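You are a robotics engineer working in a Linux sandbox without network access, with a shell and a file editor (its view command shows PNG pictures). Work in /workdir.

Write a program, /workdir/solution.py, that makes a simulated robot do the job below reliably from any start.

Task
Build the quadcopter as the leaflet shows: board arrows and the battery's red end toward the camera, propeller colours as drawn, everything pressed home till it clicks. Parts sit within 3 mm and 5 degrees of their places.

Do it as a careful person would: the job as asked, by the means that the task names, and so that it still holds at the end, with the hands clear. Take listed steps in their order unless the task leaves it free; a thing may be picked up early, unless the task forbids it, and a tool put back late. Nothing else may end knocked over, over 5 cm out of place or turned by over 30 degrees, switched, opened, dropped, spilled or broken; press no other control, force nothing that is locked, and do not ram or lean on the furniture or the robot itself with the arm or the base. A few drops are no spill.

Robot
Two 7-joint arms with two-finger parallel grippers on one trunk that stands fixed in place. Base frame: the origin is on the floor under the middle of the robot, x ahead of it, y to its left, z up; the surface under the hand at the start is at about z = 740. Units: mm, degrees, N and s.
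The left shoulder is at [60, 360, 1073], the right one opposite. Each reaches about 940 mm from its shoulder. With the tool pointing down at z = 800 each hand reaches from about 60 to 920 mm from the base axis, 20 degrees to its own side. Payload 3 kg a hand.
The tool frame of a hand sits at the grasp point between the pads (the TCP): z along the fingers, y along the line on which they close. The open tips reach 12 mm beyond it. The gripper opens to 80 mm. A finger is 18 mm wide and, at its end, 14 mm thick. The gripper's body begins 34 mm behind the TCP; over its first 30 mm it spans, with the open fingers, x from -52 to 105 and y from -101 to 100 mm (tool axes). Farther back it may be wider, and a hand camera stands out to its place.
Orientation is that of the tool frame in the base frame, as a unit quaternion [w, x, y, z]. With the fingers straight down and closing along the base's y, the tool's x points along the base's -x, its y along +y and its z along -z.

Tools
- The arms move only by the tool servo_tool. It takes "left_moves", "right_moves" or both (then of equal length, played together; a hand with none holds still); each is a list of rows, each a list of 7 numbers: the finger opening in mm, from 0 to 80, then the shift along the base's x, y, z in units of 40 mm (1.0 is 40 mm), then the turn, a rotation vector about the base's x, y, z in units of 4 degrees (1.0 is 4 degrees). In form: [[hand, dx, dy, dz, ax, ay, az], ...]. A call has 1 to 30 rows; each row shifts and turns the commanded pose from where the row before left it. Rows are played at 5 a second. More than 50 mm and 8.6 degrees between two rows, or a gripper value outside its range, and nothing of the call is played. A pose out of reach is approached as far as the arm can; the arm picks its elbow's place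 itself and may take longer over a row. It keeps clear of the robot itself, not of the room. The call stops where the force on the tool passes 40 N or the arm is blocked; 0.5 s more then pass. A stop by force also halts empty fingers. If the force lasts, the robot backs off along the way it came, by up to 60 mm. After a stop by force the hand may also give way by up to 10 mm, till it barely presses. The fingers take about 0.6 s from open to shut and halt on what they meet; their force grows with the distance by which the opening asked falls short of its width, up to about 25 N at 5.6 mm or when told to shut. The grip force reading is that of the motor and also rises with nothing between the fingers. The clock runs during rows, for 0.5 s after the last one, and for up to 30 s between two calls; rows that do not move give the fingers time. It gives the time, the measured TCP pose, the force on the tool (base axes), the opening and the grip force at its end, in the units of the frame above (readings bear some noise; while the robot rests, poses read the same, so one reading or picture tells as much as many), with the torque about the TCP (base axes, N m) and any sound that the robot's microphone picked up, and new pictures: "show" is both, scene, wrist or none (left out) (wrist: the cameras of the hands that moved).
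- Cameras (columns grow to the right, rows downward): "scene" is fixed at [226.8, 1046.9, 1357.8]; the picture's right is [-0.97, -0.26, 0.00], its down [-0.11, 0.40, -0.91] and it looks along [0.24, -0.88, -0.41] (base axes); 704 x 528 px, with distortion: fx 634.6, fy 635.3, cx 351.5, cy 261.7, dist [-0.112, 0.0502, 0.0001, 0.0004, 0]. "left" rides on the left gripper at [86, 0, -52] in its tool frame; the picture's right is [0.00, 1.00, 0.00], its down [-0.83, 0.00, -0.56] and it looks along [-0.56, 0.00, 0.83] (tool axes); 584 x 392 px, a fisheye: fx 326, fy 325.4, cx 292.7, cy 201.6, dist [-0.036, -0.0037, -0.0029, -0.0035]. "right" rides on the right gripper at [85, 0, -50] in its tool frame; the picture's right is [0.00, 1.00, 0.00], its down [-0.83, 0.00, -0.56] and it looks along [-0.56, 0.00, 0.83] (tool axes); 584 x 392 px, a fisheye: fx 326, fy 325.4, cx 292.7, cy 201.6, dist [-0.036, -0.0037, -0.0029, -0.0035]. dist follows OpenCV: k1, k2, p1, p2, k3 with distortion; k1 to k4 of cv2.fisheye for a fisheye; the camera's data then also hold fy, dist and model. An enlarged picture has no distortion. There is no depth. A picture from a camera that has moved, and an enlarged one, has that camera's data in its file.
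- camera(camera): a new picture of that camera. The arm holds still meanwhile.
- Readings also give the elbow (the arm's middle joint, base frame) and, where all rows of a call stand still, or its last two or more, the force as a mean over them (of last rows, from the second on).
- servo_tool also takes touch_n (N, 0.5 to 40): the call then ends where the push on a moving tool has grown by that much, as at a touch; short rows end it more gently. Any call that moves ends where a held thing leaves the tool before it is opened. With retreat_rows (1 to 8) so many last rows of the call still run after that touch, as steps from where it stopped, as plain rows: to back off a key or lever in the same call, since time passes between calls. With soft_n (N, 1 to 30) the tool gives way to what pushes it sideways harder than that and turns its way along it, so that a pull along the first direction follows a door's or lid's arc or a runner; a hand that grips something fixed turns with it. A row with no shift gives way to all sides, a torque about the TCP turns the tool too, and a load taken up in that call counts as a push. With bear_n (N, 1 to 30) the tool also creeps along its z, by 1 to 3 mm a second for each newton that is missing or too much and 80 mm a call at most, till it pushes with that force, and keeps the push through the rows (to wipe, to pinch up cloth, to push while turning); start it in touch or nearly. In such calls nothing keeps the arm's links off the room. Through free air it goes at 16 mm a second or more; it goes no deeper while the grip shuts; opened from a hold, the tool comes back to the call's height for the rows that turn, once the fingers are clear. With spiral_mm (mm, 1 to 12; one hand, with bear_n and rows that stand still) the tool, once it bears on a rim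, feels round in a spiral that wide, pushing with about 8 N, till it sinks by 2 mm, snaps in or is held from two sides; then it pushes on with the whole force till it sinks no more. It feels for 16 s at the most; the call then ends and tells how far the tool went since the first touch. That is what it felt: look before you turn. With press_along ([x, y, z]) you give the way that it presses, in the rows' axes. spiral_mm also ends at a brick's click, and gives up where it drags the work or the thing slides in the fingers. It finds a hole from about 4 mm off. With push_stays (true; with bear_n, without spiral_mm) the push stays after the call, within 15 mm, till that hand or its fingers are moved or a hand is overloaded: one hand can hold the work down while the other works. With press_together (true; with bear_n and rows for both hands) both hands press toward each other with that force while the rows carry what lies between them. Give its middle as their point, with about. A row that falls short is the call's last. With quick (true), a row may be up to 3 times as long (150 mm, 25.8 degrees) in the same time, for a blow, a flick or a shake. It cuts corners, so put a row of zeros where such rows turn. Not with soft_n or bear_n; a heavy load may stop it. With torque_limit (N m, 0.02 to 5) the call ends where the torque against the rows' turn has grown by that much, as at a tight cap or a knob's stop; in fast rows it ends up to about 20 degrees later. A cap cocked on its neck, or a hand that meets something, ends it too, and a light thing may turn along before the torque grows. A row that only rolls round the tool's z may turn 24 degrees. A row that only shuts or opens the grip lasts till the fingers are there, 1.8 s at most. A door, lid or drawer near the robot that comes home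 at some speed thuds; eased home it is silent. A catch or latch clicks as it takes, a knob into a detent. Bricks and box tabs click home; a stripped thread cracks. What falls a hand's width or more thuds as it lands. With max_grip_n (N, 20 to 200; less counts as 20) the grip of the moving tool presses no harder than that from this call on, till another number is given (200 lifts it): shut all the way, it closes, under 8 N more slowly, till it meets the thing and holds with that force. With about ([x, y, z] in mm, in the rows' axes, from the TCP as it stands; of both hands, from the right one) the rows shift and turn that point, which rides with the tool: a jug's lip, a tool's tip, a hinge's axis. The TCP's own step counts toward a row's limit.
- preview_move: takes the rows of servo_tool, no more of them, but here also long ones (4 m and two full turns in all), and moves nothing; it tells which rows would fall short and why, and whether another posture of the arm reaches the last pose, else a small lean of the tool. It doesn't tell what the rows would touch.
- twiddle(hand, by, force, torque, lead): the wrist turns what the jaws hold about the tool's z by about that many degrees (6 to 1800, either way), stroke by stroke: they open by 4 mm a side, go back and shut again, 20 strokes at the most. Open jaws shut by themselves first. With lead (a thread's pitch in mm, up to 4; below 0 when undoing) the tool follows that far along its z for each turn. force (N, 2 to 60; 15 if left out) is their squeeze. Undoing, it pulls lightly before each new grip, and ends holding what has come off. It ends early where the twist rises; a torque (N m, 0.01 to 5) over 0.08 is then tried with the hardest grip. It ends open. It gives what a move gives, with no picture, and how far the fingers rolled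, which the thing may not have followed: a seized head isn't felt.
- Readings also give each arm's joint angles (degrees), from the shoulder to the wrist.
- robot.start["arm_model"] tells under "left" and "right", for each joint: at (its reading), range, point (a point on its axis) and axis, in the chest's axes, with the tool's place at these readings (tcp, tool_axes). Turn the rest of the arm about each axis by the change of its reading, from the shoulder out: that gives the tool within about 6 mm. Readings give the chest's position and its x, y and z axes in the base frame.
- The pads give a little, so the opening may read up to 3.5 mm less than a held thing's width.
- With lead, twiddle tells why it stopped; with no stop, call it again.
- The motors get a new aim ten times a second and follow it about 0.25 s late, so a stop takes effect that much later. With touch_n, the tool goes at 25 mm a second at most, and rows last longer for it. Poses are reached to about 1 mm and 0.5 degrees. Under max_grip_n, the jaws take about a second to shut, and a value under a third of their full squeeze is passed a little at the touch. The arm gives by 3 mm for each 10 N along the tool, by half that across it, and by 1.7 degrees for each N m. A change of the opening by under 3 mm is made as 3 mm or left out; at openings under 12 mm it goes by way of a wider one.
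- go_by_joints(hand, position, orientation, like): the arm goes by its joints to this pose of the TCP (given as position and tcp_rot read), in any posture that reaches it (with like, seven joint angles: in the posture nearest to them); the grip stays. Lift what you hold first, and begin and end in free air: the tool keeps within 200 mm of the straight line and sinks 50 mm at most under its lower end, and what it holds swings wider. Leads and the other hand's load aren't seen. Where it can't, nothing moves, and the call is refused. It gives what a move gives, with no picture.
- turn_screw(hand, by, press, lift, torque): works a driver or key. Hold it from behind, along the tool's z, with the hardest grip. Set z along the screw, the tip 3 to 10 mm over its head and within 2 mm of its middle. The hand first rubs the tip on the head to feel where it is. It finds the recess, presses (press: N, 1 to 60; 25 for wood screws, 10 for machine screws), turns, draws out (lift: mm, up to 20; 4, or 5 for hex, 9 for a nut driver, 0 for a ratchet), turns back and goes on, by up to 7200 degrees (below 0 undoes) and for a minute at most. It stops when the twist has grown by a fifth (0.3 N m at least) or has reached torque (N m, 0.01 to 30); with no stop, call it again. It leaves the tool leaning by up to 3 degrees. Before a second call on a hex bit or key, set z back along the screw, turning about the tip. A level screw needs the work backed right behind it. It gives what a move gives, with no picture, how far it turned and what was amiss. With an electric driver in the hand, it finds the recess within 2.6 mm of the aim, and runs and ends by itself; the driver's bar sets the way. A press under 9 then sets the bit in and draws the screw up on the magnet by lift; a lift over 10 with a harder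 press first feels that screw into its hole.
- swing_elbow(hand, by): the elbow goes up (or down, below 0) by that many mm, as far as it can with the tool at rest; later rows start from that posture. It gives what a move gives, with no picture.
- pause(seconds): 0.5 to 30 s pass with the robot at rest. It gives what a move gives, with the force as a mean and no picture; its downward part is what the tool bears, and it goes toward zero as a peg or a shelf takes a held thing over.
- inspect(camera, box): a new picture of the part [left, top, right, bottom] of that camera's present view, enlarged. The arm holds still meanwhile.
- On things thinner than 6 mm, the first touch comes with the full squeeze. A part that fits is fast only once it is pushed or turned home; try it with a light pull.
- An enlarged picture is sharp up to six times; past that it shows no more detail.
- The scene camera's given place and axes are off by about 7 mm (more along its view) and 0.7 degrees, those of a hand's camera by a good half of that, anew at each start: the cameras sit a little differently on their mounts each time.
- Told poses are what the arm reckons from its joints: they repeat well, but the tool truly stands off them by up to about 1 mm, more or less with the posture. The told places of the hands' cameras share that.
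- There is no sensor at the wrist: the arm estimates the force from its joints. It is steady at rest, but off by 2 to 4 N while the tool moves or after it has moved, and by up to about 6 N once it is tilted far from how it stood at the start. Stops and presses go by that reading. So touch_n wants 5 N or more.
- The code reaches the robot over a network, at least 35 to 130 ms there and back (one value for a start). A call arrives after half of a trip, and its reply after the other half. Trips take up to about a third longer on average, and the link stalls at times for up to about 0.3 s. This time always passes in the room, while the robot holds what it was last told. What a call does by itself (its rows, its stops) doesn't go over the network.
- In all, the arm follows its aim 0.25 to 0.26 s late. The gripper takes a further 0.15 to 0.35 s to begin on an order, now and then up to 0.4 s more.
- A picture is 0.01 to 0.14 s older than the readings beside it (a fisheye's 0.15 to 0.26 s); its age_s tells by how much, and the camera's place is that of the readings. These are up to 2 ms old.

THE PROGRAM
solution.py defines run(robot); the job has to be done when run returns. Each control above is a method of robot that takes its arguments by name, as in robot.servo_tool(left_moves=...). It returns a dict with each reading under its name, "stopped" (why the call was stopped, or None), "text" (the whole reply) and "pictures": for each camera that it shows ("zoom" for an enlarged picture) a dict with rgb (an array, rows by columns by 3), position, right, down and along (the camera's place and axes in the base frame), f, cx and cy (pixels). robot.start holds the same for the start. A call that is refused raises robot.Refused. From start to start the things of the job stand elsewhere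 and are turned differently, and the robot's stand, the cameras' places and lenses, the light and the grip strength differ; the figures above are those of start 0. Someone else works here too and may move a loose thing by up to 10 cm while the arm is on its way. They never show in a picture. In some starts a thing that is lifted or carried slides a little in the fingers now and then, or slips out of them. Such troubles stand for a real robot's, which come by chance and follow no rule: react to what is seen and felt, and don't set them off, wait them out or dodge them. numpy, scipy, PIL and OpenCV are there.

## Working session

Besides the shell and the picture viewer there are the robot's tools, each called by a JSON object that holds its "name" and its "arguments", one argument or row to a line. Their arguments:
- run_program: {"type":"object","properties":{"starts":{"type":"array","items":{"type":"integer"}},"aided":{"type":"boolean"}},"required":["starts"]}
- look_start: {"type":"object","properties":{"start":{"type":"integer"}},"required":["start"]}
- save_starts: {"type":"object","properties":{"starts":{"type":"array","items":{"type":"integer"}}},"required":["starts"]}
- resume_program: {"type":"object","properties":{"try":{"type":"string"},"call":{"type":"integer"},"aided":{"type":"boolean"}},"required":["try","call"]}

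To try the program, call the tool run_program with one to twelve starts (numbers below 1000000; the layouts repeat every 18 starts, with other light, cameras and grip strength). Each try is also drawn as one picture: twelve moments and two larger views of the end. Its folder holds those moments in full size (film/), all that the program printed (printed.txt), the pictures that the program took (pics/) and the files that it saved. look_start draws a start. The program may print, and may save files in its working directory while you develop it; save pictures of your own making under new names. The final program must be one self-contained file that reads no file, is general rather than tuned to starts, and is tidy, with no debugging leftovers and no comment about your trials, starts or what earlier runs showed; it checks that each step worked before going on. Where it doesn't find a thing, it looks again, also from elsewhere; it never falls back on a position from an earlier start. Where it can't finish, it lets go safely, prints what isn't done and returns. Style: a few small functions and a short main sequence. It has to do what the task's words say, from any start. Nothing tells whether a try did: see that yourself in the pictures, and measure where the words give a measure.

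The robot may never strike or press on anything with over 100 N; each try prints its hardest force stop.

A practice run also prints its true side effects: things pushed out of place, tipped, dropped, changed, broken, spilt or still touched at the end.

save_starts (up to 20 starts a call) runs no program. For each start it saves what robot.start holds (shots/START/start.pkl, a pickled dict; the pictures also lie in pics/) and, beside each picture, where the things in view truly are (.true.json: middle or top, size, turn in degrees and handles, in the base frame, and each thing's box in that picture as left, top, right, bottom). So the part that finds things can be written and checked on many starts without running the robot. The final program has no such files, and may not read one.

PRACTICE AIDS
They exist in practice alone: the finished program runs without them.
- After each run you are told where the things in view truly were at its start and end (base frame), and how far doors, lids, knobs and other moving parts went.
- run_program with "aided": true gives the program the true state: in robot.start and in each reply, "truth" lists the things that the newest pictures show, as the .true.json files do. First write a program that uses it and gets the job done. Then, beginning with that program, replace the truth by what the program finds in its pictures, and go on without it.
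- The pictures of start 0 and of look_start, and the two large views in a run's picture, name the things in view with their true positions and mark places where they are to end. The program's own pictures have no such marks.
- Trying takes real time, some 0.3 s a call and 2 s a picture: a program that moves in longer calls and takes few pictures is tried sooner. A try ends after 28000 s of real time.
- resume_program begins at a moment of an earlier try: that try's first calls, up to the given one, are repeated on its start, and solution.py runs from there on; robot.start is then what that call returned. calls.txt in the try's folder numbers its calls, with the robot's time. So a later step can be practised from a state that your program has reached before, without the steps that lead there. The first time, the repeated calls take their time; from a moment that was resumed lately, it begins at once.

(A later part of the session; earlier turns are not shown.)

{"name": "run_program", "arguments": {
  "starts": [2024,2025,2026,2027,2028,2029,2030,2031,2032,2033,2034,2035]
}}

```text
start 2024: the program ran to its end; ended at 1076 s after 627 calls; force stops 0; side effects: none; picture: runs/057_start2024/film.png
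truly, at the start (base frame, mm): quadcopter frame middle [654.0, 85.0, 760.0], turned 29.0 degrees; green motor board middle [558.0, -126.0, 745.0], turned -147.0 degrees; purple flight board middle [847.0, -27.0, 745.0], turned 47.0 degrees; black camera middle [486.0, -2.0, 751.0], turned 153.0 degrees; yellow flight battery middle [865.0, 375.0, 750.0], turned 165.0 degrees; red canopy middle [688.0, -256.0, 755.0], turned -126.0 degrees; white aerial middle [816.0, 143.0, 747.0], turned -75.0 degrees; quadcopter motor middle [511.0, -346.0, 754.0], turned 101.0 degrees; quadcopter motor middle [611.0, 262.0, 754.0], turned -1.0 degrees; quadcopter motor middle [569.0, -193.0, 754.0], turned 171.0 degrees; quadcopter motor middle [483.0, 87.0, 754.0], turned 147.0 degrees; orange propeller middle [672.0, -131.0, 768.0], turned -81.0 degrees; orange propeller middle [620.0, 365.0, 768.0], turned -92.0 degrees; blue propeller middle [727.0, -127.0, 768.0], turned -82.0 degrees; blue propeller middle [675.0, 367.0, 768.0], turned -89.0 degrees; short peg board middle [700.0, -129.0, 755.0], turned -85.0 degrees
truly, at the end (base frame, mm): quadcopter frame middle [661.0, 90.0, 760.0], turned 28.0 degrees; green motor board middle [691.0, 106.0, 761.0], turned 28.0 degrees; purple flight board middle [691.0, 106.0, 771.0], turned 28.0 degrees; black camera middle [736.0, 130.0, 767.0], turned 28.0 degrees; yellow flight battery middle [630.0, 73.0, 767.0], turned 28.0 degrees; red canopy middle [691.0, 106.0, 772.0], turned -152.0 degrees; white aerial middle [584.0, 49.0, 793.0], turned 83.0 degrees; quadcopter motor middle [692.0, 199.0, 771.0], turned 70.0 degrees; quadcopter motor middle [637.0, -16.0, 771.0], turned -12.0 degrees; quadcopter motor middle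 [769.0, 55.0, 771.0], turned -162.0 degrees; quadcopter motor middle [560.0, 129.0, 771.0], turned 143.0 degrees; orange propeller middle [637.0, -16.0, 781.0], turned -152.0 degrees; orange propeller middle [692.0, 199.0, 781.0], turned -152.0 degrees; blue propeller middle [560.0, 129.0, 781.0], turned -151.0 degrees; blue propeller middle [769.0, 55.0, 781.0], turned 28.0 degrees
Trouble: the camera has moved
The quadcopter is built.

start 2025: the program ran to its end; ended at 889 s after 570 calls; force stops 0; side effects: none; picture: runs/057_start2025/film.png
truly, at the start (base frame, mm): quadcopter frame middle [498.0, -87.0, 760.0], turned 92.0 degrees; green motor board middle [372.0, -268.0, 745.0], turned 153.0 degrees; purple flight board middle [387.0, -464.0, 745.0], turned -134.0 degrees; black camera middle [694.0, -391.0, 751.0], turned -141.0 degrees; yellow flight battery middle [452.0, 80.0, 750.0], turned -6.0 degrees; red canopy middle [560.0, -514.0, 755.0], turned 85.0 degrees; white aerial middle [719.0, 31.0, 747.0], turned -92.0 degrees; quadcopter motor middle [323.0, -196.0, 754.0], turned 174.0 degrees; quadcopter motor middle [415.0, 298.0, 755.0], turned 173.0 degrees; quadcopter motor middle [332.0, -55.0, 754.0], turned 13.0 degrees; quadcopter motor middle [322.0, -6.0, 754.0], turned 87.0 degrees; orange propeller middle [506.0, -306.0, 768.0], turned -73.0 degrees; orange propeller middle [578.0, 212.0, 768.0], turned -91.0 degrees; blue propeller middle [560.0, -294.0, 768.0], turned -74.0 degrees; blue propeller middle [633.0, 216.0, 768.0], turned -88.0 degrees; short peg board middle [533.0, -300.0, 755.0], turned -77.0 degrees
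truly, at the end (base frame, mm): quadcopter frame middle [498.0, -81.0, 760.0], turned 93.0 degrees; green motor board middle [497.0, -46.0, 761.0], turned 93.0 degrees; purple flight board middle [497.0, -47.0, 771.0], turned 93.0 degrees; black camera middle [494.0, 5.0, 767.0], turned 93.0 degrees; yellow flight battery middle [500.0, -116.0, 767.0], turned 93.0 degrees; red canopy middle [497.0, -47.0, 772.0], turned 93.0 degrees; white aerial middle [503.0, -167.0, 793.0], turned -115.0 degrees; quadcopter motor middle [420.0, -156.0, 771.0], turned -172.0 degrees; quadcopter motor middle [584.0, -147.0, 771.0], turned 120.0 degrees; quadcopter motor middle [576.0, 3.0, 771.0], turned 45.0 degrees; quadcopter motor middle [412.0, -6.0, 771.0], turned 101.0 degrees; orange propeller middle [584.0, -147.0, 781.0], turned 90.0 degrees; orange propeller middle [412.0, -6.0, 781.0], turned -87.0 degrees; blue propeller middle [420.0, -156.0, 781.0], turned -86.0 degrees; blue propeller middle [576.0, 3.0, 781.0], turned -87.0 degrees; blue receiver box middle [499.0, 371.0, 748.0], turned 8.0 degrees
Trouble: the battery has moved
The quadcopter is built.

start 2026: the program ran to its end; ended at 1107 s after 609 calls; force stops 0; side effects: none; picture: runs/057_start2026/film.png
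truly, at the start (base frame, mm): quadcopter frame middle [526.0, 41.0, 760.0], turned 77.0 degrees; green motor board middle [648.0, -153.0, 745.0], turned -7.0 degrees; purple flight board middle [571.0, -304.0, 745.0], turned -31.0 degrees; black camera middle [358.0, -303.0, 751.0], turned -40.0 degrees; yellow flight battery middle [431.0, 278.0, 750.0], turned -70.0 degrees; red canopy middle [670.0, -260.0, 755.0], turned -26.0 degrees; white aerial middle [713.0, 121.0, 747.0], turned 98.0 degrees; quadcopter motor middle [371.0, -185.0, 754.0], turned -120.0 degrees; quadcopter motor middle [351.0, -83.0, 754.0], turned 69.0 degrees; quadcopter motor middle [420.0, -259.0, 754.0], turned 27.0 degrees; quadcopter motor middle [361.0, 21.0, 754.0], turned -74.0 degrees; orange propeller middle [503.0, -200.0, 768.0], turned -83.0 degrees; orange propeller middle [536.0, 265.0, 768.0], turned -102.0 degrees; blue propeller middle [558.0, -198.0, 768.0], turned -84.0 degrees; blue propeller middle [591.0, 259.0, 768.0], turned -99.0 degrees; long peg board middle [591.0, 259.0, 755.0], turned -97.0 degrees
truly, at the end (base frame, mm): quadcopter frame middle [536.0, 47.0, 760.0], turned 70.0 degrees; green motor board middle [548.0, 80.0, 761.0], turned 70.0 degrees; purple flight board middle [548.0, 79.0, 771.0], turned 71.0 degrees; black camera middle [565.0, 128.0, 767.0], turned 70.0 degrees; yellow flight battery middle [524.0, 14.0, 767.0], turned 70.0 degrees; red canopy middle [548.0, 79.0, 772.0], turned 70.0 degrees; white aerial middle [507.0, -35.0, 793.0], turned 44.0 degrees; quadcopter motor middle [486.0, 149.0, 771.0], turned -157.0 degrees; quadcopter motor middle [589.0, -47.0, 771.0], turned 76.0 degrees; quadcopter motor middle [435.0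, 8.0, 771.0], turned 90.0 degrees; quadcopter motor middle [640.0, 94.0, 771.0], turned -108.0 degrees; orange propeller middle [589.0, -47.0, 781.0], turned -110.0 degrees; orange propeller middle [486.0, 149.0, 781.0], turned -110.0 degrees; blue propeller middle [640.0, 94.0, 781.0], turned -109.0 degrees; blue propeller middle [435.0, 8.0, 781.0], turned -108.0 degrees; blue receiver box middle [499.0, 471.0, 748.0], turned 8.0 degrees
Trouble: the orange propeller is not in its seat
The quadcopter is built.

start 2027: the program ran to its end; ended at 932 s after 557 calls; force stops 0; side effects: none; picture: runs/057_start2027/film.png
truly, at the start (base frame, mm): quadcopter frame middle [597.0, 110.0, 760.0], turned 110.0 degrees; green motor board middle [376.0, -207.0, 745.0], turned -154.0 degrees; purple flight board middle [372.0, -109.0, 745.0], turned 77.0 degrees; black camera middle [480.0, -249.0, 751.0], turned 171.0 degrees; yellow flight battery middle [414.0, 211.0, 750.0], turned -44.0 degrees; red canopy middle [455.0, -141.0, 755.0], turned 61.0 degrees; white aerial middle [409.0, 316.0, 747.0], turned -4.0 degrees; quadcopter motor middle [395.0, 106.0, 754.0], turned -77.0 degrees; quadcopter motor middle [376.0, -31.0, 754.0], turned -168.0 degrees; quadcopter motor middle [379.0, -286.0, 754.0], turned 148.0 degrees; quadcopter motor middle [345.0, 234.0, 754.0], turned -110.0 degrees; orange propeller middle [551.0, -133.0, 768.0], turned -106.0 degrees; orange propeller middle [485.0, 381.0, 768.0], turned -100.0 degrees; blue propeller middle [603.0, -152.0, 768.0], turned -107.0 degrees; blue propeller middle [540.0, 376.0, 768.0], turned -97.0 degrees; short peg board middle [577.0, -143.0, 755.0], turned -110.0 degrees
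truly, at the end (base frame, mm): quadcopter frame middle [596.0, 106.0, 760.0], turned 110.0 degrees; green motor board middle [585.0, 138.0, 761.0], turned 110.0 degrees; purple flight board middle [585.0, 138.0, 771.0], turned 110.0 degrees; black camera middle [568.0, 187.0, 767.0], turned 110.0 degrees; yellow flight battery middle [608.0, 73.0, 767.0], turned 110.0 degrees; red canopy middle [585.0, 138.0, 772.0], turned 109.0 degrees; white aerial middle [625.0, 24.0, 793.0], turned 85.0 degrees; quadcopter motor middle [543.0, 12.0, 771.0], turned -96.0 degrees; quadcopter motor middle [492.0, 153.0, 771.0], turned -138.0 degrees; quadcopter motor middle [697.0, 67.0, 771.0], turned -77.0 degrees; quadcopter motor middle [647.0, 208.0, 771.0], turned -148.0 degrees; orange propeller middle [492.0, 153.0, 781.0], turned -72.0 degrees; orange propeller middle [697.0, 67.0, 781.0], turned -70.0 degrees; blue propeller middle [647.0, 208.0, 781.0], turned -70.0 degrees; blue propeller middle [543.0, 12.0, 781.0], turned 109.0 degrees; long peg board middle [538.0, 377.0, 755.0], turned -95.0 degrees
The quadcopter is built.

start 2028: the program ran to its end; ended at 953 s after 589 calls; force stops 0; side effects: none; picture: runs/057_start2028/film.png
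truly, at the start (base frame, mm): quadcopter frame middle [619.0, 44.0, 760.0], turned -90.0 degrees; green motor board middle [787.0, 47.0, 745.0], turned -38.0 degrees; purple flight board middle [435.0, -254.0, 745.0], turned -71.0 degrees; black camera middle [475.0, -93.0, 751.0], turned 33.0 degrees; yellow flight battery middle [634.0, 193.0, 750.0], turned 5.0 degrees; red canopy middle [711.0, -299.0, 755.0], turned 109.0 degrees; white aerial middle [763.0, 46.0, 752.0], turned 107.0 degrees; quadcopter motor middle [489.0, -332.0, 754.0], turned 0.0 degrees; quadcopter motor middle [798.0, 158.0, 754.0], turned 87.0 degrees; quadcopter motor middle [484.0, 68.0, 754.0], turned 118.0 degrees; quadcopter motor middle [556.0, 213.0, 754.0], turned -121.0 degrees; orange propeller middle [546.0, -166.0, 768.0], turned -95.0 degrees; orange propeller middle [660.0, 311.0, 768.0], turned -99.0 degrees; blue propeller middle [600.0, -175.0, 768.0], turned -96.0 degrees; blue propeller middle [715.0, 307.0, 768.0], turned -96.0 degrees; short peg board middle [573.0, -171.0, 755.0], turned -99.0 degrees
truly, at the end (base frame, mm): quadcopter frame middle [620.0, 45.0, 760.0], turned -90.0 degrees; purple flight board middle [620.0, 11.0, 771.0], turned -90.0 degrees; black camera middle [620.0, -40.0, 767.0], turned -91.0 degrees; yellow flight battery middle [620.0, 81.0, 767.0], turned -90.0 degrees; red canopy middle [620.0, 11.0, 772.0], turned 90.0 degrees; white aerial middle [620.0, 132.0, 793.0], turned -135.0 degrees; quadcopter motor middle [538.0, -33.0, 771.0], turned 22.0 degrees; quadcopter motor middle [702.0, -34.0, 771.0], turned 31.0 degrees; quadcopter motor middle [538.0, 117.0, 771.0], turned 121.0 degrees; quadcopter motor middle [702.0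, 116.0, 771.0], turned -137.0 degrees; orange propeller middle [538.0, 117.0, 781.0], turned -95.0 degrees; orange propeller middle [702.0, -34.0, 781.0], turned -90.0 degrees; blue propeller middle [538.0, -33.0, 781.0], turned -90.0 degrees; blue propeller middle [702.0, 116.0, 781.0], turned -90.0 degrees; blue receiver box middle [599.0, 471.0, 748.0], turned 8.0 degrees
Trouble: the aerial has moved
The quadcopter is built.

start 2029: the program ran to its end; ended at 946 s after 563 calls; force stops 0; side effects: none; picture: runs/057_start2029/film.png
truly, at the start (base frame, mm): quadcopter frame middle [569.0, 94.0, 760.0], turned -90.0 degrees; green motor board middle [486.0, -83.0, 745.0], turned 70.0 degrees; purple flight board middle [397.0, -301.0, 745.0], turned 114.0 degrees; black camera middle [434.0, 41.0, 751.0], turned 130.0 degrees; yellow flight battery middle [413.0, 120.0, 750.0], turned -143.0 degrees; red canopy middle [569.0, -343.0, 755.0], turned -130.0 degrees; white aerial middle [756.0, 296.0, 747.0], turned 117.0 degrees; quadcopter motor middle [427.0, -182.0, 754.0], turned 74.0 degrees; quadcopter motor middle [421.0, 346.0, 754.0], turned -120.0 degrees; quadcopter motor middle [569.0, -48.0, 754.0], turned -11.0 degrees; quadcopter motor middle [657.0, 256.0, 754.0], turned -5.0 degrees; orange propeller middle [591.0, -155.0, 768.0], turned -108.0 degrees; orange propeller middle [522.0, 392.0, 768.0], turned -112.0 degrees; blue propeller middle [642.0, -175.0, 768.0], turned -109.0 degrees; blue propeller middle [574.0, 375.0, 768.0], turned -109.0 degrees; blue receiver box middle [549.0, 521.0, 748.0], turned 8.0 degrees
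truly, at the end (base frame, mm): quadcopter frame middle [569.0, 97.0, 760.0], turned -89.0 degrees; green motor board middle [570.0, 63.0, 761.0], turned -89.0 degrees; purple flight board middle [570.0, 63.0, 771.0], turned -89.0 degrees; black camera middle [570.0, 12.0, 767.0], turned -89.0 degrees; yellow flight battery middle [568.0, 133.0, 767.0], turned -89.0 degrees; red canopy middle [570.0, 63.0, 772.0], turned -89.0 degrees; white aerial middle [568.0, 184.0, 793.0], turned 176.0 degrees; quadcopter motor middle [650.0, 169.0, 771.0], turned 178.0 degrees; quadcopter motor middle [486.0, 167.0, 771.0], turned 156.0 degrees; quadcopter motor middle [488.0, 17.0, 771.0], turned -1.0 degrees; quadcopter motor middle [652.0, 19.0, 771.0], turned -10.0 degrees; orange propeller middle [652.0, 19.0, 781.0], turned -89.0 degrees; orange propeller middle [486.0, 167.0, 781.0], turned 88.0 degrees; blue propeller middle [488.0, 17.0, 781.0], turned -89.0 degrees; blue propeller middle [650.0, 169.0, 781.0], turned -90.0 degrees; long peg board middle [574.0, 375.0, 755.0], turned -107.0 degrees
The quadcopter is built.

start 2030: the program ran to its end; ended at 1136 s after 630 calls; force stops 0; side effects: none; picture: runs/057_start2030/film.png
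truly, at the start (base frame, mm): quadcopter frame middle [633.0, -55.0, 760.0], turned 171.0 degrees; green motor board middle [515.0, -237.0, 745.0], turned 29.0 degrees; purple flight board middle [562.0, -525.0, 745.0], turned 0.0 degrees; black camera middle [554.0, -301.0, 751.0], turned -165.0 degrees; yellow flight battery middle [807.0, -127.0, 750.0], turned 148.0 degrees; red canopy middle [569.0, -384.0, 755.0], turned 165.0 degrees; white aerial middle [865.0, 185.0, 754.0], turned 37.0 degrees; quadcopter motor middle [587.0, -229.0, 754.0], turned 135.0 degrees; quadcopter motor middle [600.0, 217.0, 754.0], turned -42.0 degrees; quadcopter motor middle [643.0, -244.0, 754.0], turned 2.0 degrees; quadcopter motor middle [801.0, 52.0, 754.0], turned 165.0 degrees; orange propeller middle [709.0, -317.0, 768.0], turned -94.0 degrees; orange propeller middle [724.0, 236.0, 768.0], turned -109.0 degrees; blue propeller middle [764.0, -324.0, 768.0], turned -95.0 degrees; blue propeller middle [778.0, 222.0, 768.0], turned -106.0 degrees; short peg board middle [736.0, -321.0, 755.0], turned -98.0 degrees
truly, at the end (base frame, mm): quadcopter frame middle [637.0, -53.0, 760.0], turned 167.0 degrees; purple flight board middle [604.0, -45.0, 771.0], turned 167.0 degrees; black camera middle [554.0, -33.0, 767.0], turned 166.0 degrees; yellow flight battery middle [671.0, -61.0, 767.0], turned 167.0 degrees; red canopy middle [604.0, -45.0, 772.0], turned 167.0 degrees; white aerial middle [721.0, -73.0, 793.0], turned 142.0 degrees; quadcopter motor middle [687.0, -149.0, 771.0], turned 135.0 degrees; quadcopter motor middle [541.0, -114.0, 771.0], turned -76.0 degrees; quadcopter motor middle [725.0, 10.0, 771.0], turned 9.0 degrees; quadcopter motor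 middle [579.0, 45.0, 771.0], turned 103.0 degrees; orange propeller middle [541.0, -114.0, 781.0], turned 166.0 degrees; orange propeller middle [725.0, 10.0, 781.0], turned -13.0 degrees; blue propeller middle [579.0, 45.0, 781.0], turned -13.0 degrees; blue propeller middle [687.0, -149.0, 781.0], turned -16.0 degrees; brown mailer right front ear middle [521.0, 550.0, 741.0], turned to -0.0 degrees (shut 90.0, open 0.0); brown mailer right inner wall middle [599.0, 481.0, 741.0], turned to -0.0 degrees (shut 90.0, open 0.0)
truly, parts that move: brown mailer right front ear turns from 90 (shut) to 0 (open) degrees: -0 at the start, -0 to -0 on the way, -0 at the end; brown mailer right inner wall turns from 90 (shut) to 0 (open) degrees: -0 at the start, -0 to -0 on the way, -0 at the end
Trouble: the frame has moved
Trouble: something is in the way of the fingers
Trouble: something is in the way of the fingers
The quadcopter is built.

start 2031: the program ran to its end; ended at 917 s after 571 calls; force stops 0; side effects: none; picture: runs/057_start2031/film.png
truly, at the start (base frame, mm): quadcopter frame middle [652.0, 39.0, 760.0], turned -97.0 degrees; green motor board middle [837.0, -188.0, 745.0], turned 47.0 degrees; purple flight board middle [514.0, -181.0, 745.0], turned -88.0 degrees; black camera middle [684.0, -310.0, 751.0], turned -27.0 degrees; yellow flight battery middle [613.0, 232.0, 750.0], turned 42.0 degrees; red canopy middle [536.0, -364.0, 755.0], turned 104.0 degrees; white aerial middle [636.0, 287.0, 747.0], turned -110.0 degrees; quadcopter motor middle [494.0, -239.0, 754.0], turned -115.0 degrees; quadcopter motor middle [834.0, 92.0, 754.0], turned 76.0 degrees; quadcopter motor middle [498.0, 48.0, 754.0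], turned -138.0 degrees; quadcopter motor middle [500.0, 133.0, 754.0], turned -18.0 degrees; orange propeller middle [689.0, -205.0, 768.0], turned -86.0 degrees; orange propeller middle [749.0, 285.0, 768.0], turned -110.0 degrees; blue propeller middle [744.0, -205.0, 768.0], turned -87.0 degrees; blue propeller middle [802.0, 271.0, 768.0], turned -107.0 degrees; short peg board middle [716.0, -205.0, 755.0], turned -90.0 degrees
truly, at the end (base frame, mm): quadcopter frame middle [652.0, 39.0, 760.0], turned -99.0 degrees; green motor board middle [646.0, 5.0, 761.0], turned -99.0 degrees; purple flight board middle [646.0, 5.0, 771.0], turned -99.0 degrees; black camera middle [638.0, -46.0, 767.0], turned -99.0 degrees; yellow flight battery middle [657.0, 74.0, 767.0], turned -99.0 degrees; red canopy middle [646.0, 5.0, 772.0], turned -99.0 degrees; white aerial middle [666.0, 124.0, 793.0], turned 86.0 degrees; quadcopter motor middle [720.0, -53.0, 771.0], turned -113.0 degrees; quadcopter motor middle [744.0, 95.0, 771.0], turned 41.0 degrees; quadcopter motor middle [582.0, 122.0, 771.0], turned -152.0 degrees; quadcopter motor middle [558.0, -26.0, 771.0], turned -34.0 degrees; orange propeller middle [720.0, -53.0, 781.0], turned -99.0 degrees; orange propeller middle [582.0, 122.0, 781.0], turned -98.0 degrees; blue propeller middle [558.0, -26.0, 781.0], turned -99.0 degrees; blue propeller middle [744.0, 95.0, 781.0], turned -99.0 degrees; blue receiver box middle [649.0, 471.0, 748.0], turned 8.0 degrees
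The quadcopter is built.

start 2032: the program ran to its end; ended at 884 s after 572 calls; force stops 0; side effects: none; picture: runs/057_start2032/film.png
truly, at the start (base frame, mm): quadcopter frame middle [682.0, 67.0, 760.0], turned -81.0 degrees; green motor board middle [757.0, -278.0, 745.0], turned 124.0 degrees; purple flight board middle [434.0, 178.0, 745.0], turned 102.0 degrees; black camera middle [498.0, 1.0, 751.0], turned -141.0 degrees; yellow flight battery middle [702.0, 371.0, 750.0], turned 63.0 degrees; red canopy middle [457.0, -183.0, 755.0], turned 122.0 degrees; white aerial middle [497.0, 137.0, 747.0], turned 3.0 degrees; quadcopter motor middle [455.0, 240.0, 754.0], turned 30.0 degrees; quadcopter motor middle [565.0, 262.0, 754.0], turned 157.0 degrees; quadcopter motor middle [539.0, 192.0, 754.0], turned -177.0 degrees; quadcopter motor middle [436.0, 25.0, 754.0], turned 157.0 degrees; orange propeller middle [611.0, -140.0, 768.0], turned -80.0 degrees; orange propeller middle [492.0, 377.0, 768.0], turned -99.0 degrees; blue propeller middle [665.0, -134.0, 768.0], turned -81.0 degrees; blue propeller middle [547.0, 372.0, 768.0], turned -96.0 degrees; long peg board middle [547.0, 372.0, 755.0], turned -94.0 degrees
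truly, at the end (base frame, mm): quadcopter frame middle [679.0, 67.0, 760.0], turned -79.0 degrees; green motor board middle [686.0, 33.0, 761.0], turned -79.0 degrees; purple flight board middle [686.0, 34.0, 771.0], turned -79.0 degrees; black camera middle [696.0, -17.0, 767.0], turned -79.0 degrees; yellow flight battery middle [673.0, 102.0, 767.0], turned -79.0 degrees; red canopy middle [686.0, 34.0, 772.0], turned -79.0 degrees; white aerial middle [663.0, 152.0, 793.0], turned 95.0 degrees; quadcopter motor middle [775.0, 5.0, 771.0], turned 151.0 degrees; quadcopter motor middle [585.0, 121.0, 771.0], turned 158.0 degrees; quadcopter motor middle [746.0, 152.0, 771.0], turned -123.0 degrees; quadcopter motor middle [614.0, -26.0, 771.0], turned 150.0 degrees; orange propeller middle [585.0, 121.0, 781.0], turned -81.0 degrees; orange propeller middle [775.0, 5.0, 781.0], turned -79.0 degrees; blue propeller middle [614.0, -26.0, 781.0], turned -79.0 degrees; blue propeller middle [746.0, 152.0, 781.0], turned -80.0 degrees; long peg board middle [547.0, 372.0, 755.0], turned -94.0 degrees
The quadcopter is built.

start 2033: the program ran to its end; ended at 953 s after 568 calls; force stops 1, the hardest at 40 N; side effects: none; picture: runs/057_start2033/film.png
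truly, at the start (base frame, mm): quadcopter frame middle [605.0, 47.0, 760.0], turned -11.0 degrees; green motor board middle [543.0, -225.0, 745.0], turned -152.0 degrees; purple flight board middle [504.0, -319.0, 745.0], turned -141.0 degrees; black camera middle [438.0, -128.0, 751.0], turned 40.0 degrees; yellow flight battery middle [782.0, 6.0, 750.0], turned 46.0 degrees; red canopy middle [513.0, -467.0, 755.0], turned -42.0 degrees; white aerial middle [552.0, 224.0, 747.0], turned 92.0 degrees; quadcopter motor middle [704.0, -110.0, 754.0], turned 134.0 degrees; quadcopter motor middle [445.0, 197.0, 754.0], turned 135.0 degrees; quadcopter motor middle [570.0, -161.0, 754.0], turned -159.0 degrees; quadcopter motor middle [483.0, 297.0, 754.0], turned 127.0 degrees; orange propeller middle [712.0, -240.0, 768.0], turned -100.0 degrees; orange propeller middle [650.0, 260.0, 768.0], turned -80.0 degrees; blue propeller middle [765.0, -253.0, 768.0], turned -101.0 degrees; blue propeller middle [703.0, 274.0, 768.0], turned -77.0 degrees; blue receiver box middle [599.0, 421.0, 748.0], turned 8.0 degrees
truly, at the end (base frame, mm): quadcopter frame middle [602.0, 44.0, 760.0], turned -12.0 degrees; green motor board middle [635.0, 37.0, 761.0], turned -12.0 degrees; purple flight board middle [635.0, 37.0, 771.0], turned -12.0 degrees; black camera middle [685.0, 26.0, 767.0], turned -12.0 degrees; yellow flight battery middle [567.0, 52.0, 767.0], turned -12.0 degrees; red canopy middle [635.0, 37.0, 772.0], turned 168.0 degrees; white aerial middle [517.0, 63.0, 793.0], turned 75.0 degrees; quadcopter motor middle [550.0, 139.0, 771.0], turned 166.0 degrees; quadcopter motor middle [515.0, -21.0, 771.0], turned 129.0 degrees; quadcopter motor middle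 [662.0, -53.0, 771.0], turned -110.0 degrees; quadcopter motor middle [697.0, 107.0, 771.0], turned 127.0 degrees; orange propeller middle [515.0, -21.0, 781.0], turned 170.0 degrees; orange propeller middle [697.0, 107.0, 781.0], turned -13.0 degrees; blue propeller middle [550.0, 139.0, 781.0], turned -15.0 degrees; blue propeller middle [662.0, -53.0, 781.0], turned -12.0 degrees; blue receiver box middle [599.0, 421.0, 748.0], turned 8.0 degrees
Trouble: the motor has moved
The quadcopter is built.

start 2034: the program ran to its end; ended at 862 s after 552 calls; force stops 0; side effects: none; picture: runs/057_start2034/film.png
truly, at the start (base frame, mm): quadcopter frame middle [571.0, -24.0, 760.0], turned -84.0 degrees; green motor board middle [414.0, 39.0, 745.0], turned -166.0 degrees; purple flight board middle [607.0, -401.0, 745.0], turned 17.0 degrees; black camera middle [452.0, -240.0, 751.0], turned 149.0 degrees; yellow flight battery middle [411.0, 233.0, 750.0], turned -171.0 degrees; red canopy middle [740.0, -101.0, 755.0], turned -164.0 degrees; white aerial middle [494.0, 136.0, 747.0], turned 47.0 degrees; quadcopter motor middle [543.0, -319.0, 754.0], turned -175.0 degrees; quadcopter motor middle [413.0, -54.0, 754.0], turned 86.0 degrees; quadcopter motor middle [589.0, -291.0, 754.0], turned -85.0 degrees; quadcopter motor middle [542.0, 294.0, 754.0], turned -130.0 degrees; orange propeller middle [701.0, -262.0, 768.0], turned -85.0 degrees; orange propeller middle [655.0, 176.0, 768.0], turned -95.0 degrees; blue propeller middle [756.0, -261.0, 768.0], turned -86.0 degrees; blue propeller middle [710.0, 176.0, 768.0], turned -92.0 degrees; long peg board middle [710.0, 176.0, 755.0], turned -90.0 degrees
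truly, at the end (base frame, mm): quadcopter frame middle [572.0, -28.0, 760.0], turned -85.0 degrees; green motor board middle [576.0, -61.0, 761.0], turned -85.0 degrees; purple flight board middle [575.0, -61.0, 771.0], turned -85.0 degrees; black camera middle [580.0, -113.0, 767.0], turned -84.0 degrees; yellow flight battery middle [569.0, 8.0, 767.0], turned -85.0 degrees; red canopy middle [575.0, -61.0, 772.0], turned -85.0 degrees; white aerial middle [564.0, 59.0, 793.0], turned 60.0 degrees; quadcopter motor middle [498.0, -114.0, 771.0], turned -158.0 degrees; quadcopter motor middle [661.0, -99.0, 771.0], turned 85.0 degrees; quadcopter motor middle [648.0, 51.0, 771.0], turned -71.0 degrees; quadcopter motor middle [484.0, 36.0, 771.0], turned -161.0 degrees; orange propeller middle [484.0, 36.0, 781.0], turned -87.0 degrees; orange propeller middle [661.0, -99.0, 781.0], turned -85.0 degrees; blue propeller middle [648.0, 51.0, 781.0], turned -84.0 degrees; blue propeller middle [498.0, -114.0, 781.0], turned -85.0 degrees; blue receiver box middle [549.0, 421.0, 748.0], turned 8.0 degrees
The quadcopter is built.

start 2035: the program ran to its end; ended at 1046 s after 629 calls; force stops 0; side effects: none; picture: runs/057_start2035/film.png
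truly, at the start (base frame, mm): quadcopter frame middle [684.0, -27.0, 760.0], turned -84.0 degrees; green motor board middle [503.0, -122.0, 745.0], turned 130.0 degrees; purple flight board middle [822.0, -188.0, 745.0], turned -145.0 degrees; black camera middle [567.0, -215.0, 751.0], turned -2.0 degrees; yellow flight battery middle [645.0, 138.0, 750.0], turned 107.0 degrees; red canopy middle [688.0, -399.0, 755.0], turned 84.0 degrees; white aerial middle [869.0, 12.0, 747.0], turned 129.0 degrees; quadcopter motor middle [565.0, -333.0, 754.0], turned 94.0 degrees; quadcopter motor middle [750.0, 115.0, 754.0], turned 21.0 degrees; quadcopter motor middle [510.0, -25.0, 754.0], turned -99.0 degrees; quadcopter motor middle [861.0, 117.0, 754.0], turned 112.0 degrees; orange propeller middle [683.0, -229.0, 768.0], turned -86.0 degrees; orange propeller middle [626.0, 332.0, 768.0], turned -81.0 degrees; blue propeller middle [738.0, -229.0, 768.0], turned -87.0 degrees; blue propeller middle [679.0, 346.0, 768.0], turned -78.0 degrees; short peg board middle [710.0, -229.0, 755.0], turned -90.0 degrees
truly, at the end (base frame, mm): quadcopter frame middle [684.0, -22.0, 760.0], turned -83.0 degrees; green motor board middle [688.0, -55.0, 761.0], turned -83.0 degrees; purple flight board middle [688.0, -56.0, 771.0], turned -83.0 degrees; black camera middle [694.0, -107.0, 767.0], turned -83.0 degrees; yellow flight battery middle [680.0, 13.0, 767.0], turned -83.0 degrees; red canopy middle [688.0, -56.0, 772.0], turned 97.0 degrees; white aerial middle [673.0, 64.0, 793.0], turned 71.0 degrees; quadcopter motor middle [594.0, 39.0, 771.0], turned 123.0 degrees; quadcopter motor middle [757.0, 59.0, 771.0], turned 30.0 degrees; quadcopter motor middle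 [612.0, -110.0, 771.0], turned -95.0 degrees; quadcopter motor middle [775.0, -90.0, 771.0], turned 100.0 degrees; orange propeller middle [775.0, -90.0, 781.0], turned -83.0 degrees; orange propeller middle [594.0, 39.0, 781.0], turned -85.0 degrees; blue propeller middle [757.0, 59.0, 781.0], turned -83.0 degrees; blue propeller middle [612.0, -110.0, 781.0], turned -83.0 degrees; blue receiver box middle [649.0, 471.0, 748.0], turned 8.0 degrees
Trouble: the hand was stopped on its way (stopped in row 16 (right hand): the held thing left the tool; the commanded pose is now the measured one)
Trouble: the battery has moved
The quadcopter is built.
```

```bash
cd /workdir/dev; cat chk.py | head -40
```

```text
import numpy as np,sys
SEAT=dict(g=[(34,0,1)],p=[(34,0,11)],c=[(85.5,0,7)],b=[(-35.5,0,7)],k=[(34,0,11.5)],a=[(-87,0,33)],
 m=[(79,82,10.5),(79,-82,10.5),(-71,82,10.5),(-71,-82,10.5)],o=[(79,82,21),(-71,-82,21)],l=[(79,-82,21),(-71,82,21)])
for line in sys.stdin:
    name,*items=[s.split() for s in line.strip().split(';')]
    f=np.array(items[0][1:],float); a=np.radians(f[3]); R=np.array([[np.cos(a),np.sin(a),0],[-np.sin(a),np.cos(a),0],[0,0,1]])
    dp=dy=0; n=0
    for k,*v in items[1:]:
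        v=np.array(v,float); q=R@(v[:3]-f[:3]); dp=max(dp,min(np.linalg.norm(q-s) for s in SEAT[k])); n+=1
        per=360 if k in 'gpcb' else 180 if k in 'kol' else 0
        if per: dy=max(dy,abs((v[3]-f[3]+per/2)%per-per/2))
    print(name[0],n,'parts listed, worst %.1f mm %.0f deg'%(dp,dy))
```

View /workdir/runs/057_start2028/film.png

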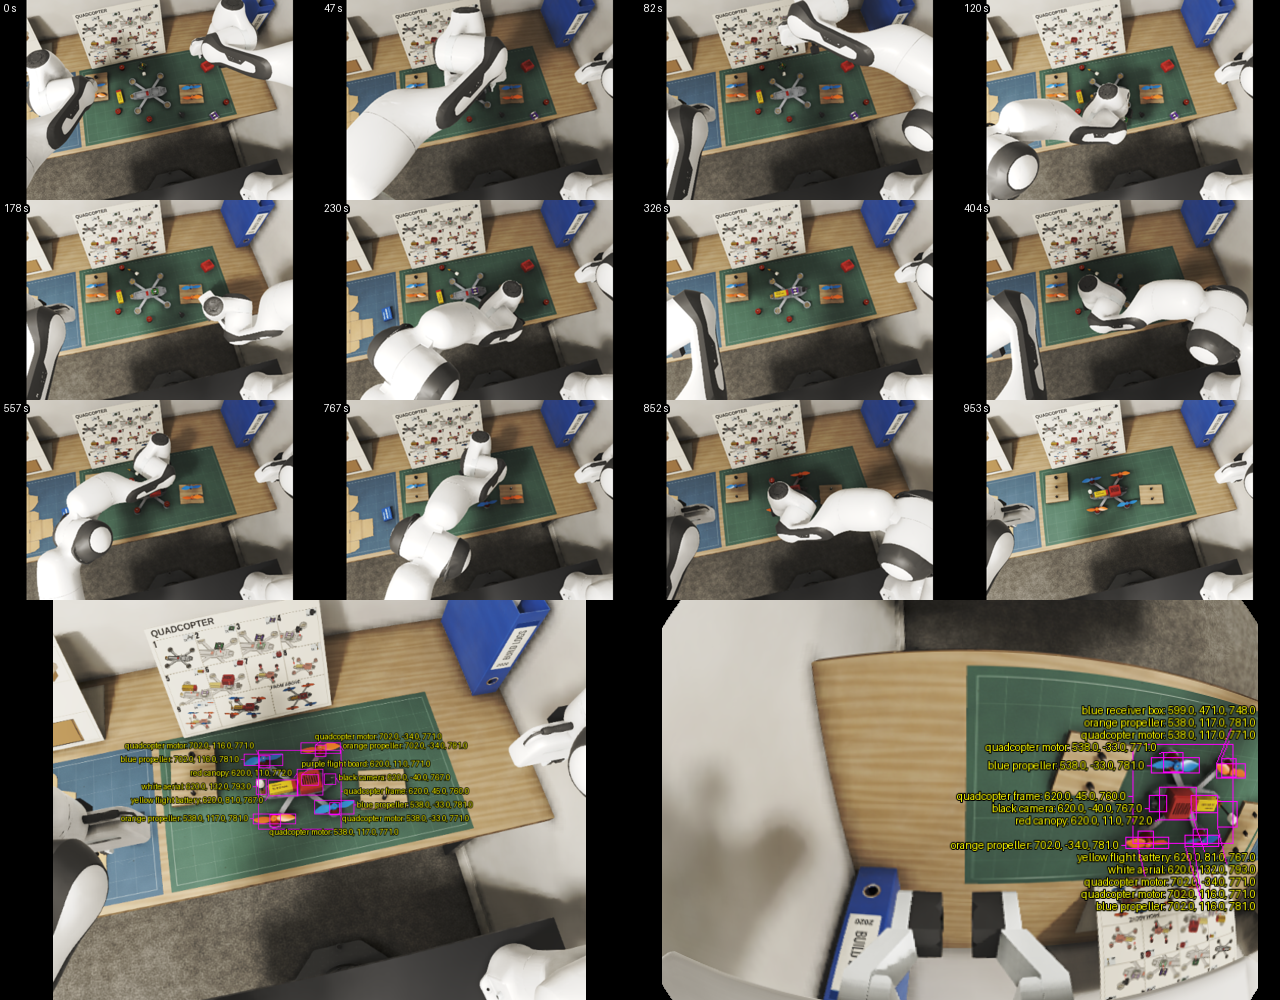

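```bash
cd /workdir; cmp solution.py dev_bak_057/final_057.py && echo same; wc -l solution.py; ls runs | tail -30; ls runs/057_start2028; cat runs/057_start2028/printed.txt | tail -30
```

```text
same
1727 solution.py
051_start2014
051_start2015
051_start2016
051_start2017
051_start2018
051_start2019
051_start2020
051_start2021
051_start2022
051_start2023
052_start2012
052_start2014
052_start2018
052_start2021
053_start2014
054_start2014
055_start2014
056_start2014
057_start2024
057_start2025
057_start2026
057_start2027
057_start2028
057_start2029
057_start2030
057_start2031
057_start2032
057_start2033
057_start2034
057_start2035
calls.txt
film
film.png
pics
printed.txt
solution.py
Trouble: the aerial has moved
The quadcopter is built.
```

```bash
cd /workdir; for s in 2024 2025 2026 2027 2028 2029 2030 2031 2032 2033 2034 2035; do echo "== $s"; cat runs/057_start$s/printed.txt; done; cat dev/chk.py; cat dev/sheet.py
```

```text
== 2024
Trouble: the camera has moved
The quadcopter is built.
== 2025
Trouble: the battery has moved
The quadcopter is built.
== 2026
Trouble: the orange propeller is not in its seat
The quadcopter is built.
== 2027
The quadcopter is built.
== 2028
Trouble: the aerial has moved
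The quadcopter is built.
== 2029
The quadcopter is built.
== 2030
Trouble: the frame has moved
Trouble: something is in the way of the fingers
Trouble: something is in the way of the fingers
The quadcopter is built.
== 2031
The quadcopter is built.
== 2032
The quadcopter is built.
== 2033
Trouble: the motor has moved
The quadcopter is built.
== 2034
The quadcopter is built.
== 2035
Trouble: the hand was stopped on its way (stopped in row 16 (right hand): the held thing left the tool; the commanded pose is now the measured one)
Trouble: the battery has moved
The quadcopter is built.
import numpy as np,sys
SEAT=dict(g=[(34,0,1)],p=[(34,0,11)],c=[(85.5,0,7)],b=[(-35.5,0,7)],k=[(34,0,11.5)],a=[(-87,0,33)],
 m=[(79,82,10.5),(79,-82,10.5),(-71,82,10.5),(-71,-82,10.5)],o=[(79,82,21),(-71,-82,21)],l=[(79,-82,21),(-71,82,21)])
for line in sys.stdin:
    name,*items=[s.split() for s in line.strip().split(';')]
    f=np.array(items[0][1:],float); a=np.radians(f[3]); R=np.array([[np.cos(a),np.sin(a),0],[-np.sin(a),np.cos(a),0],[0,0,1]])
    dp=dy=0; n=0
    for k,*v in items[1:]:
        v=np.array(v,float); q=R@(v[:3]-f[:3]); dp=max(dp,min(np.linalg.norm(q-s) for s in SEAT[k])); n+=1
        per=360 if k in 'gpcb' else 180 if k in 'kol' else 0
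        if per: dy=max(dy,abs((v[3]-f[3]+per/2)%per-per/2))
    print(name[0],n,'parts listed, worst %.1f mm %.0f deg'%(dp,dy))
import sys,glob,cv2,numpy as np
run,a,b,cols,size=sys.argv[1],*map(int,sys.argv[2:6])
T=[]
for f in sorted(glob.glob(f'/workdir/runs/{run}/pics/*.png'),key=lambda f:int(f.split('/')[-1].split('_')[0])):
    n=int(f.split('/')[-1].split('_')[0])
    if a<=n<=b:
        im=cv2.imread(f); k=size/max(im.shape[:2]); im=cv2.resize(im,None,fx=k,fy=k,interpolation=cv2.INTER_AREA)
        t=np.zeros((size,size,3),np.uint8); t[:im.shape[0],:im.shape[1]]=im[:size,:size]; cv2.putText(t,f.split('/')[-1][:-4],(3,14),0,0.45,(0,255,255),1); T.append(t)
T+=[T[0]*0]*(-len(T)%cols)
cv2.imwrite('/workdir/pics/v.png',np.vstack([np.hstack(T[i:i+cols]) for i in range(0,len(T),cols)]))
```

```bash
cd /workdir/runs; ls 057_start2028/film; ls 057_start2028/pics | tail -20; cat 057_start2035/calls.txt | cut -c1-150 | grep -n -i "stop\|left the tool" | head; head -5 057_start2035/calls.txt; wc -l 057_start20{26,28,30,35}/calls.txt
```

```text
00_0s.png
01_47s.png
02_82s.png
03_120s.png
04_178s.png
05_230s.png
06_326s.png
07_404s.png
08_557s.png
09_767s.png
10_852s.png
11_953s.png
614_zoom.json
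614_zoom.png
615_zoom.json
615_zoom.png
618_zoom.json
618_zoom.png
621_zoom.json
621_zoom.png
622_zoom.json
622_zoom.png
623_zoom.json
623_zoom.png
625_zoom.json
625_zoom.png
629_zoom.json
629_zoom.png
631_zoom.json
631_zoom.png
639_zoom.json
639_zoom.png
1 2.3 s servo_tool
2 4.7 s servo_tool
3 8.6 s servo_tool
4 8.7 s camera
5 8.9 s inspect
  609 057_start2026/calls.txt
  589 057_start2028/calls.txt
  630 057_start2030/calls.txt
  629 057_start2035/calls.txt
 2457 total
```

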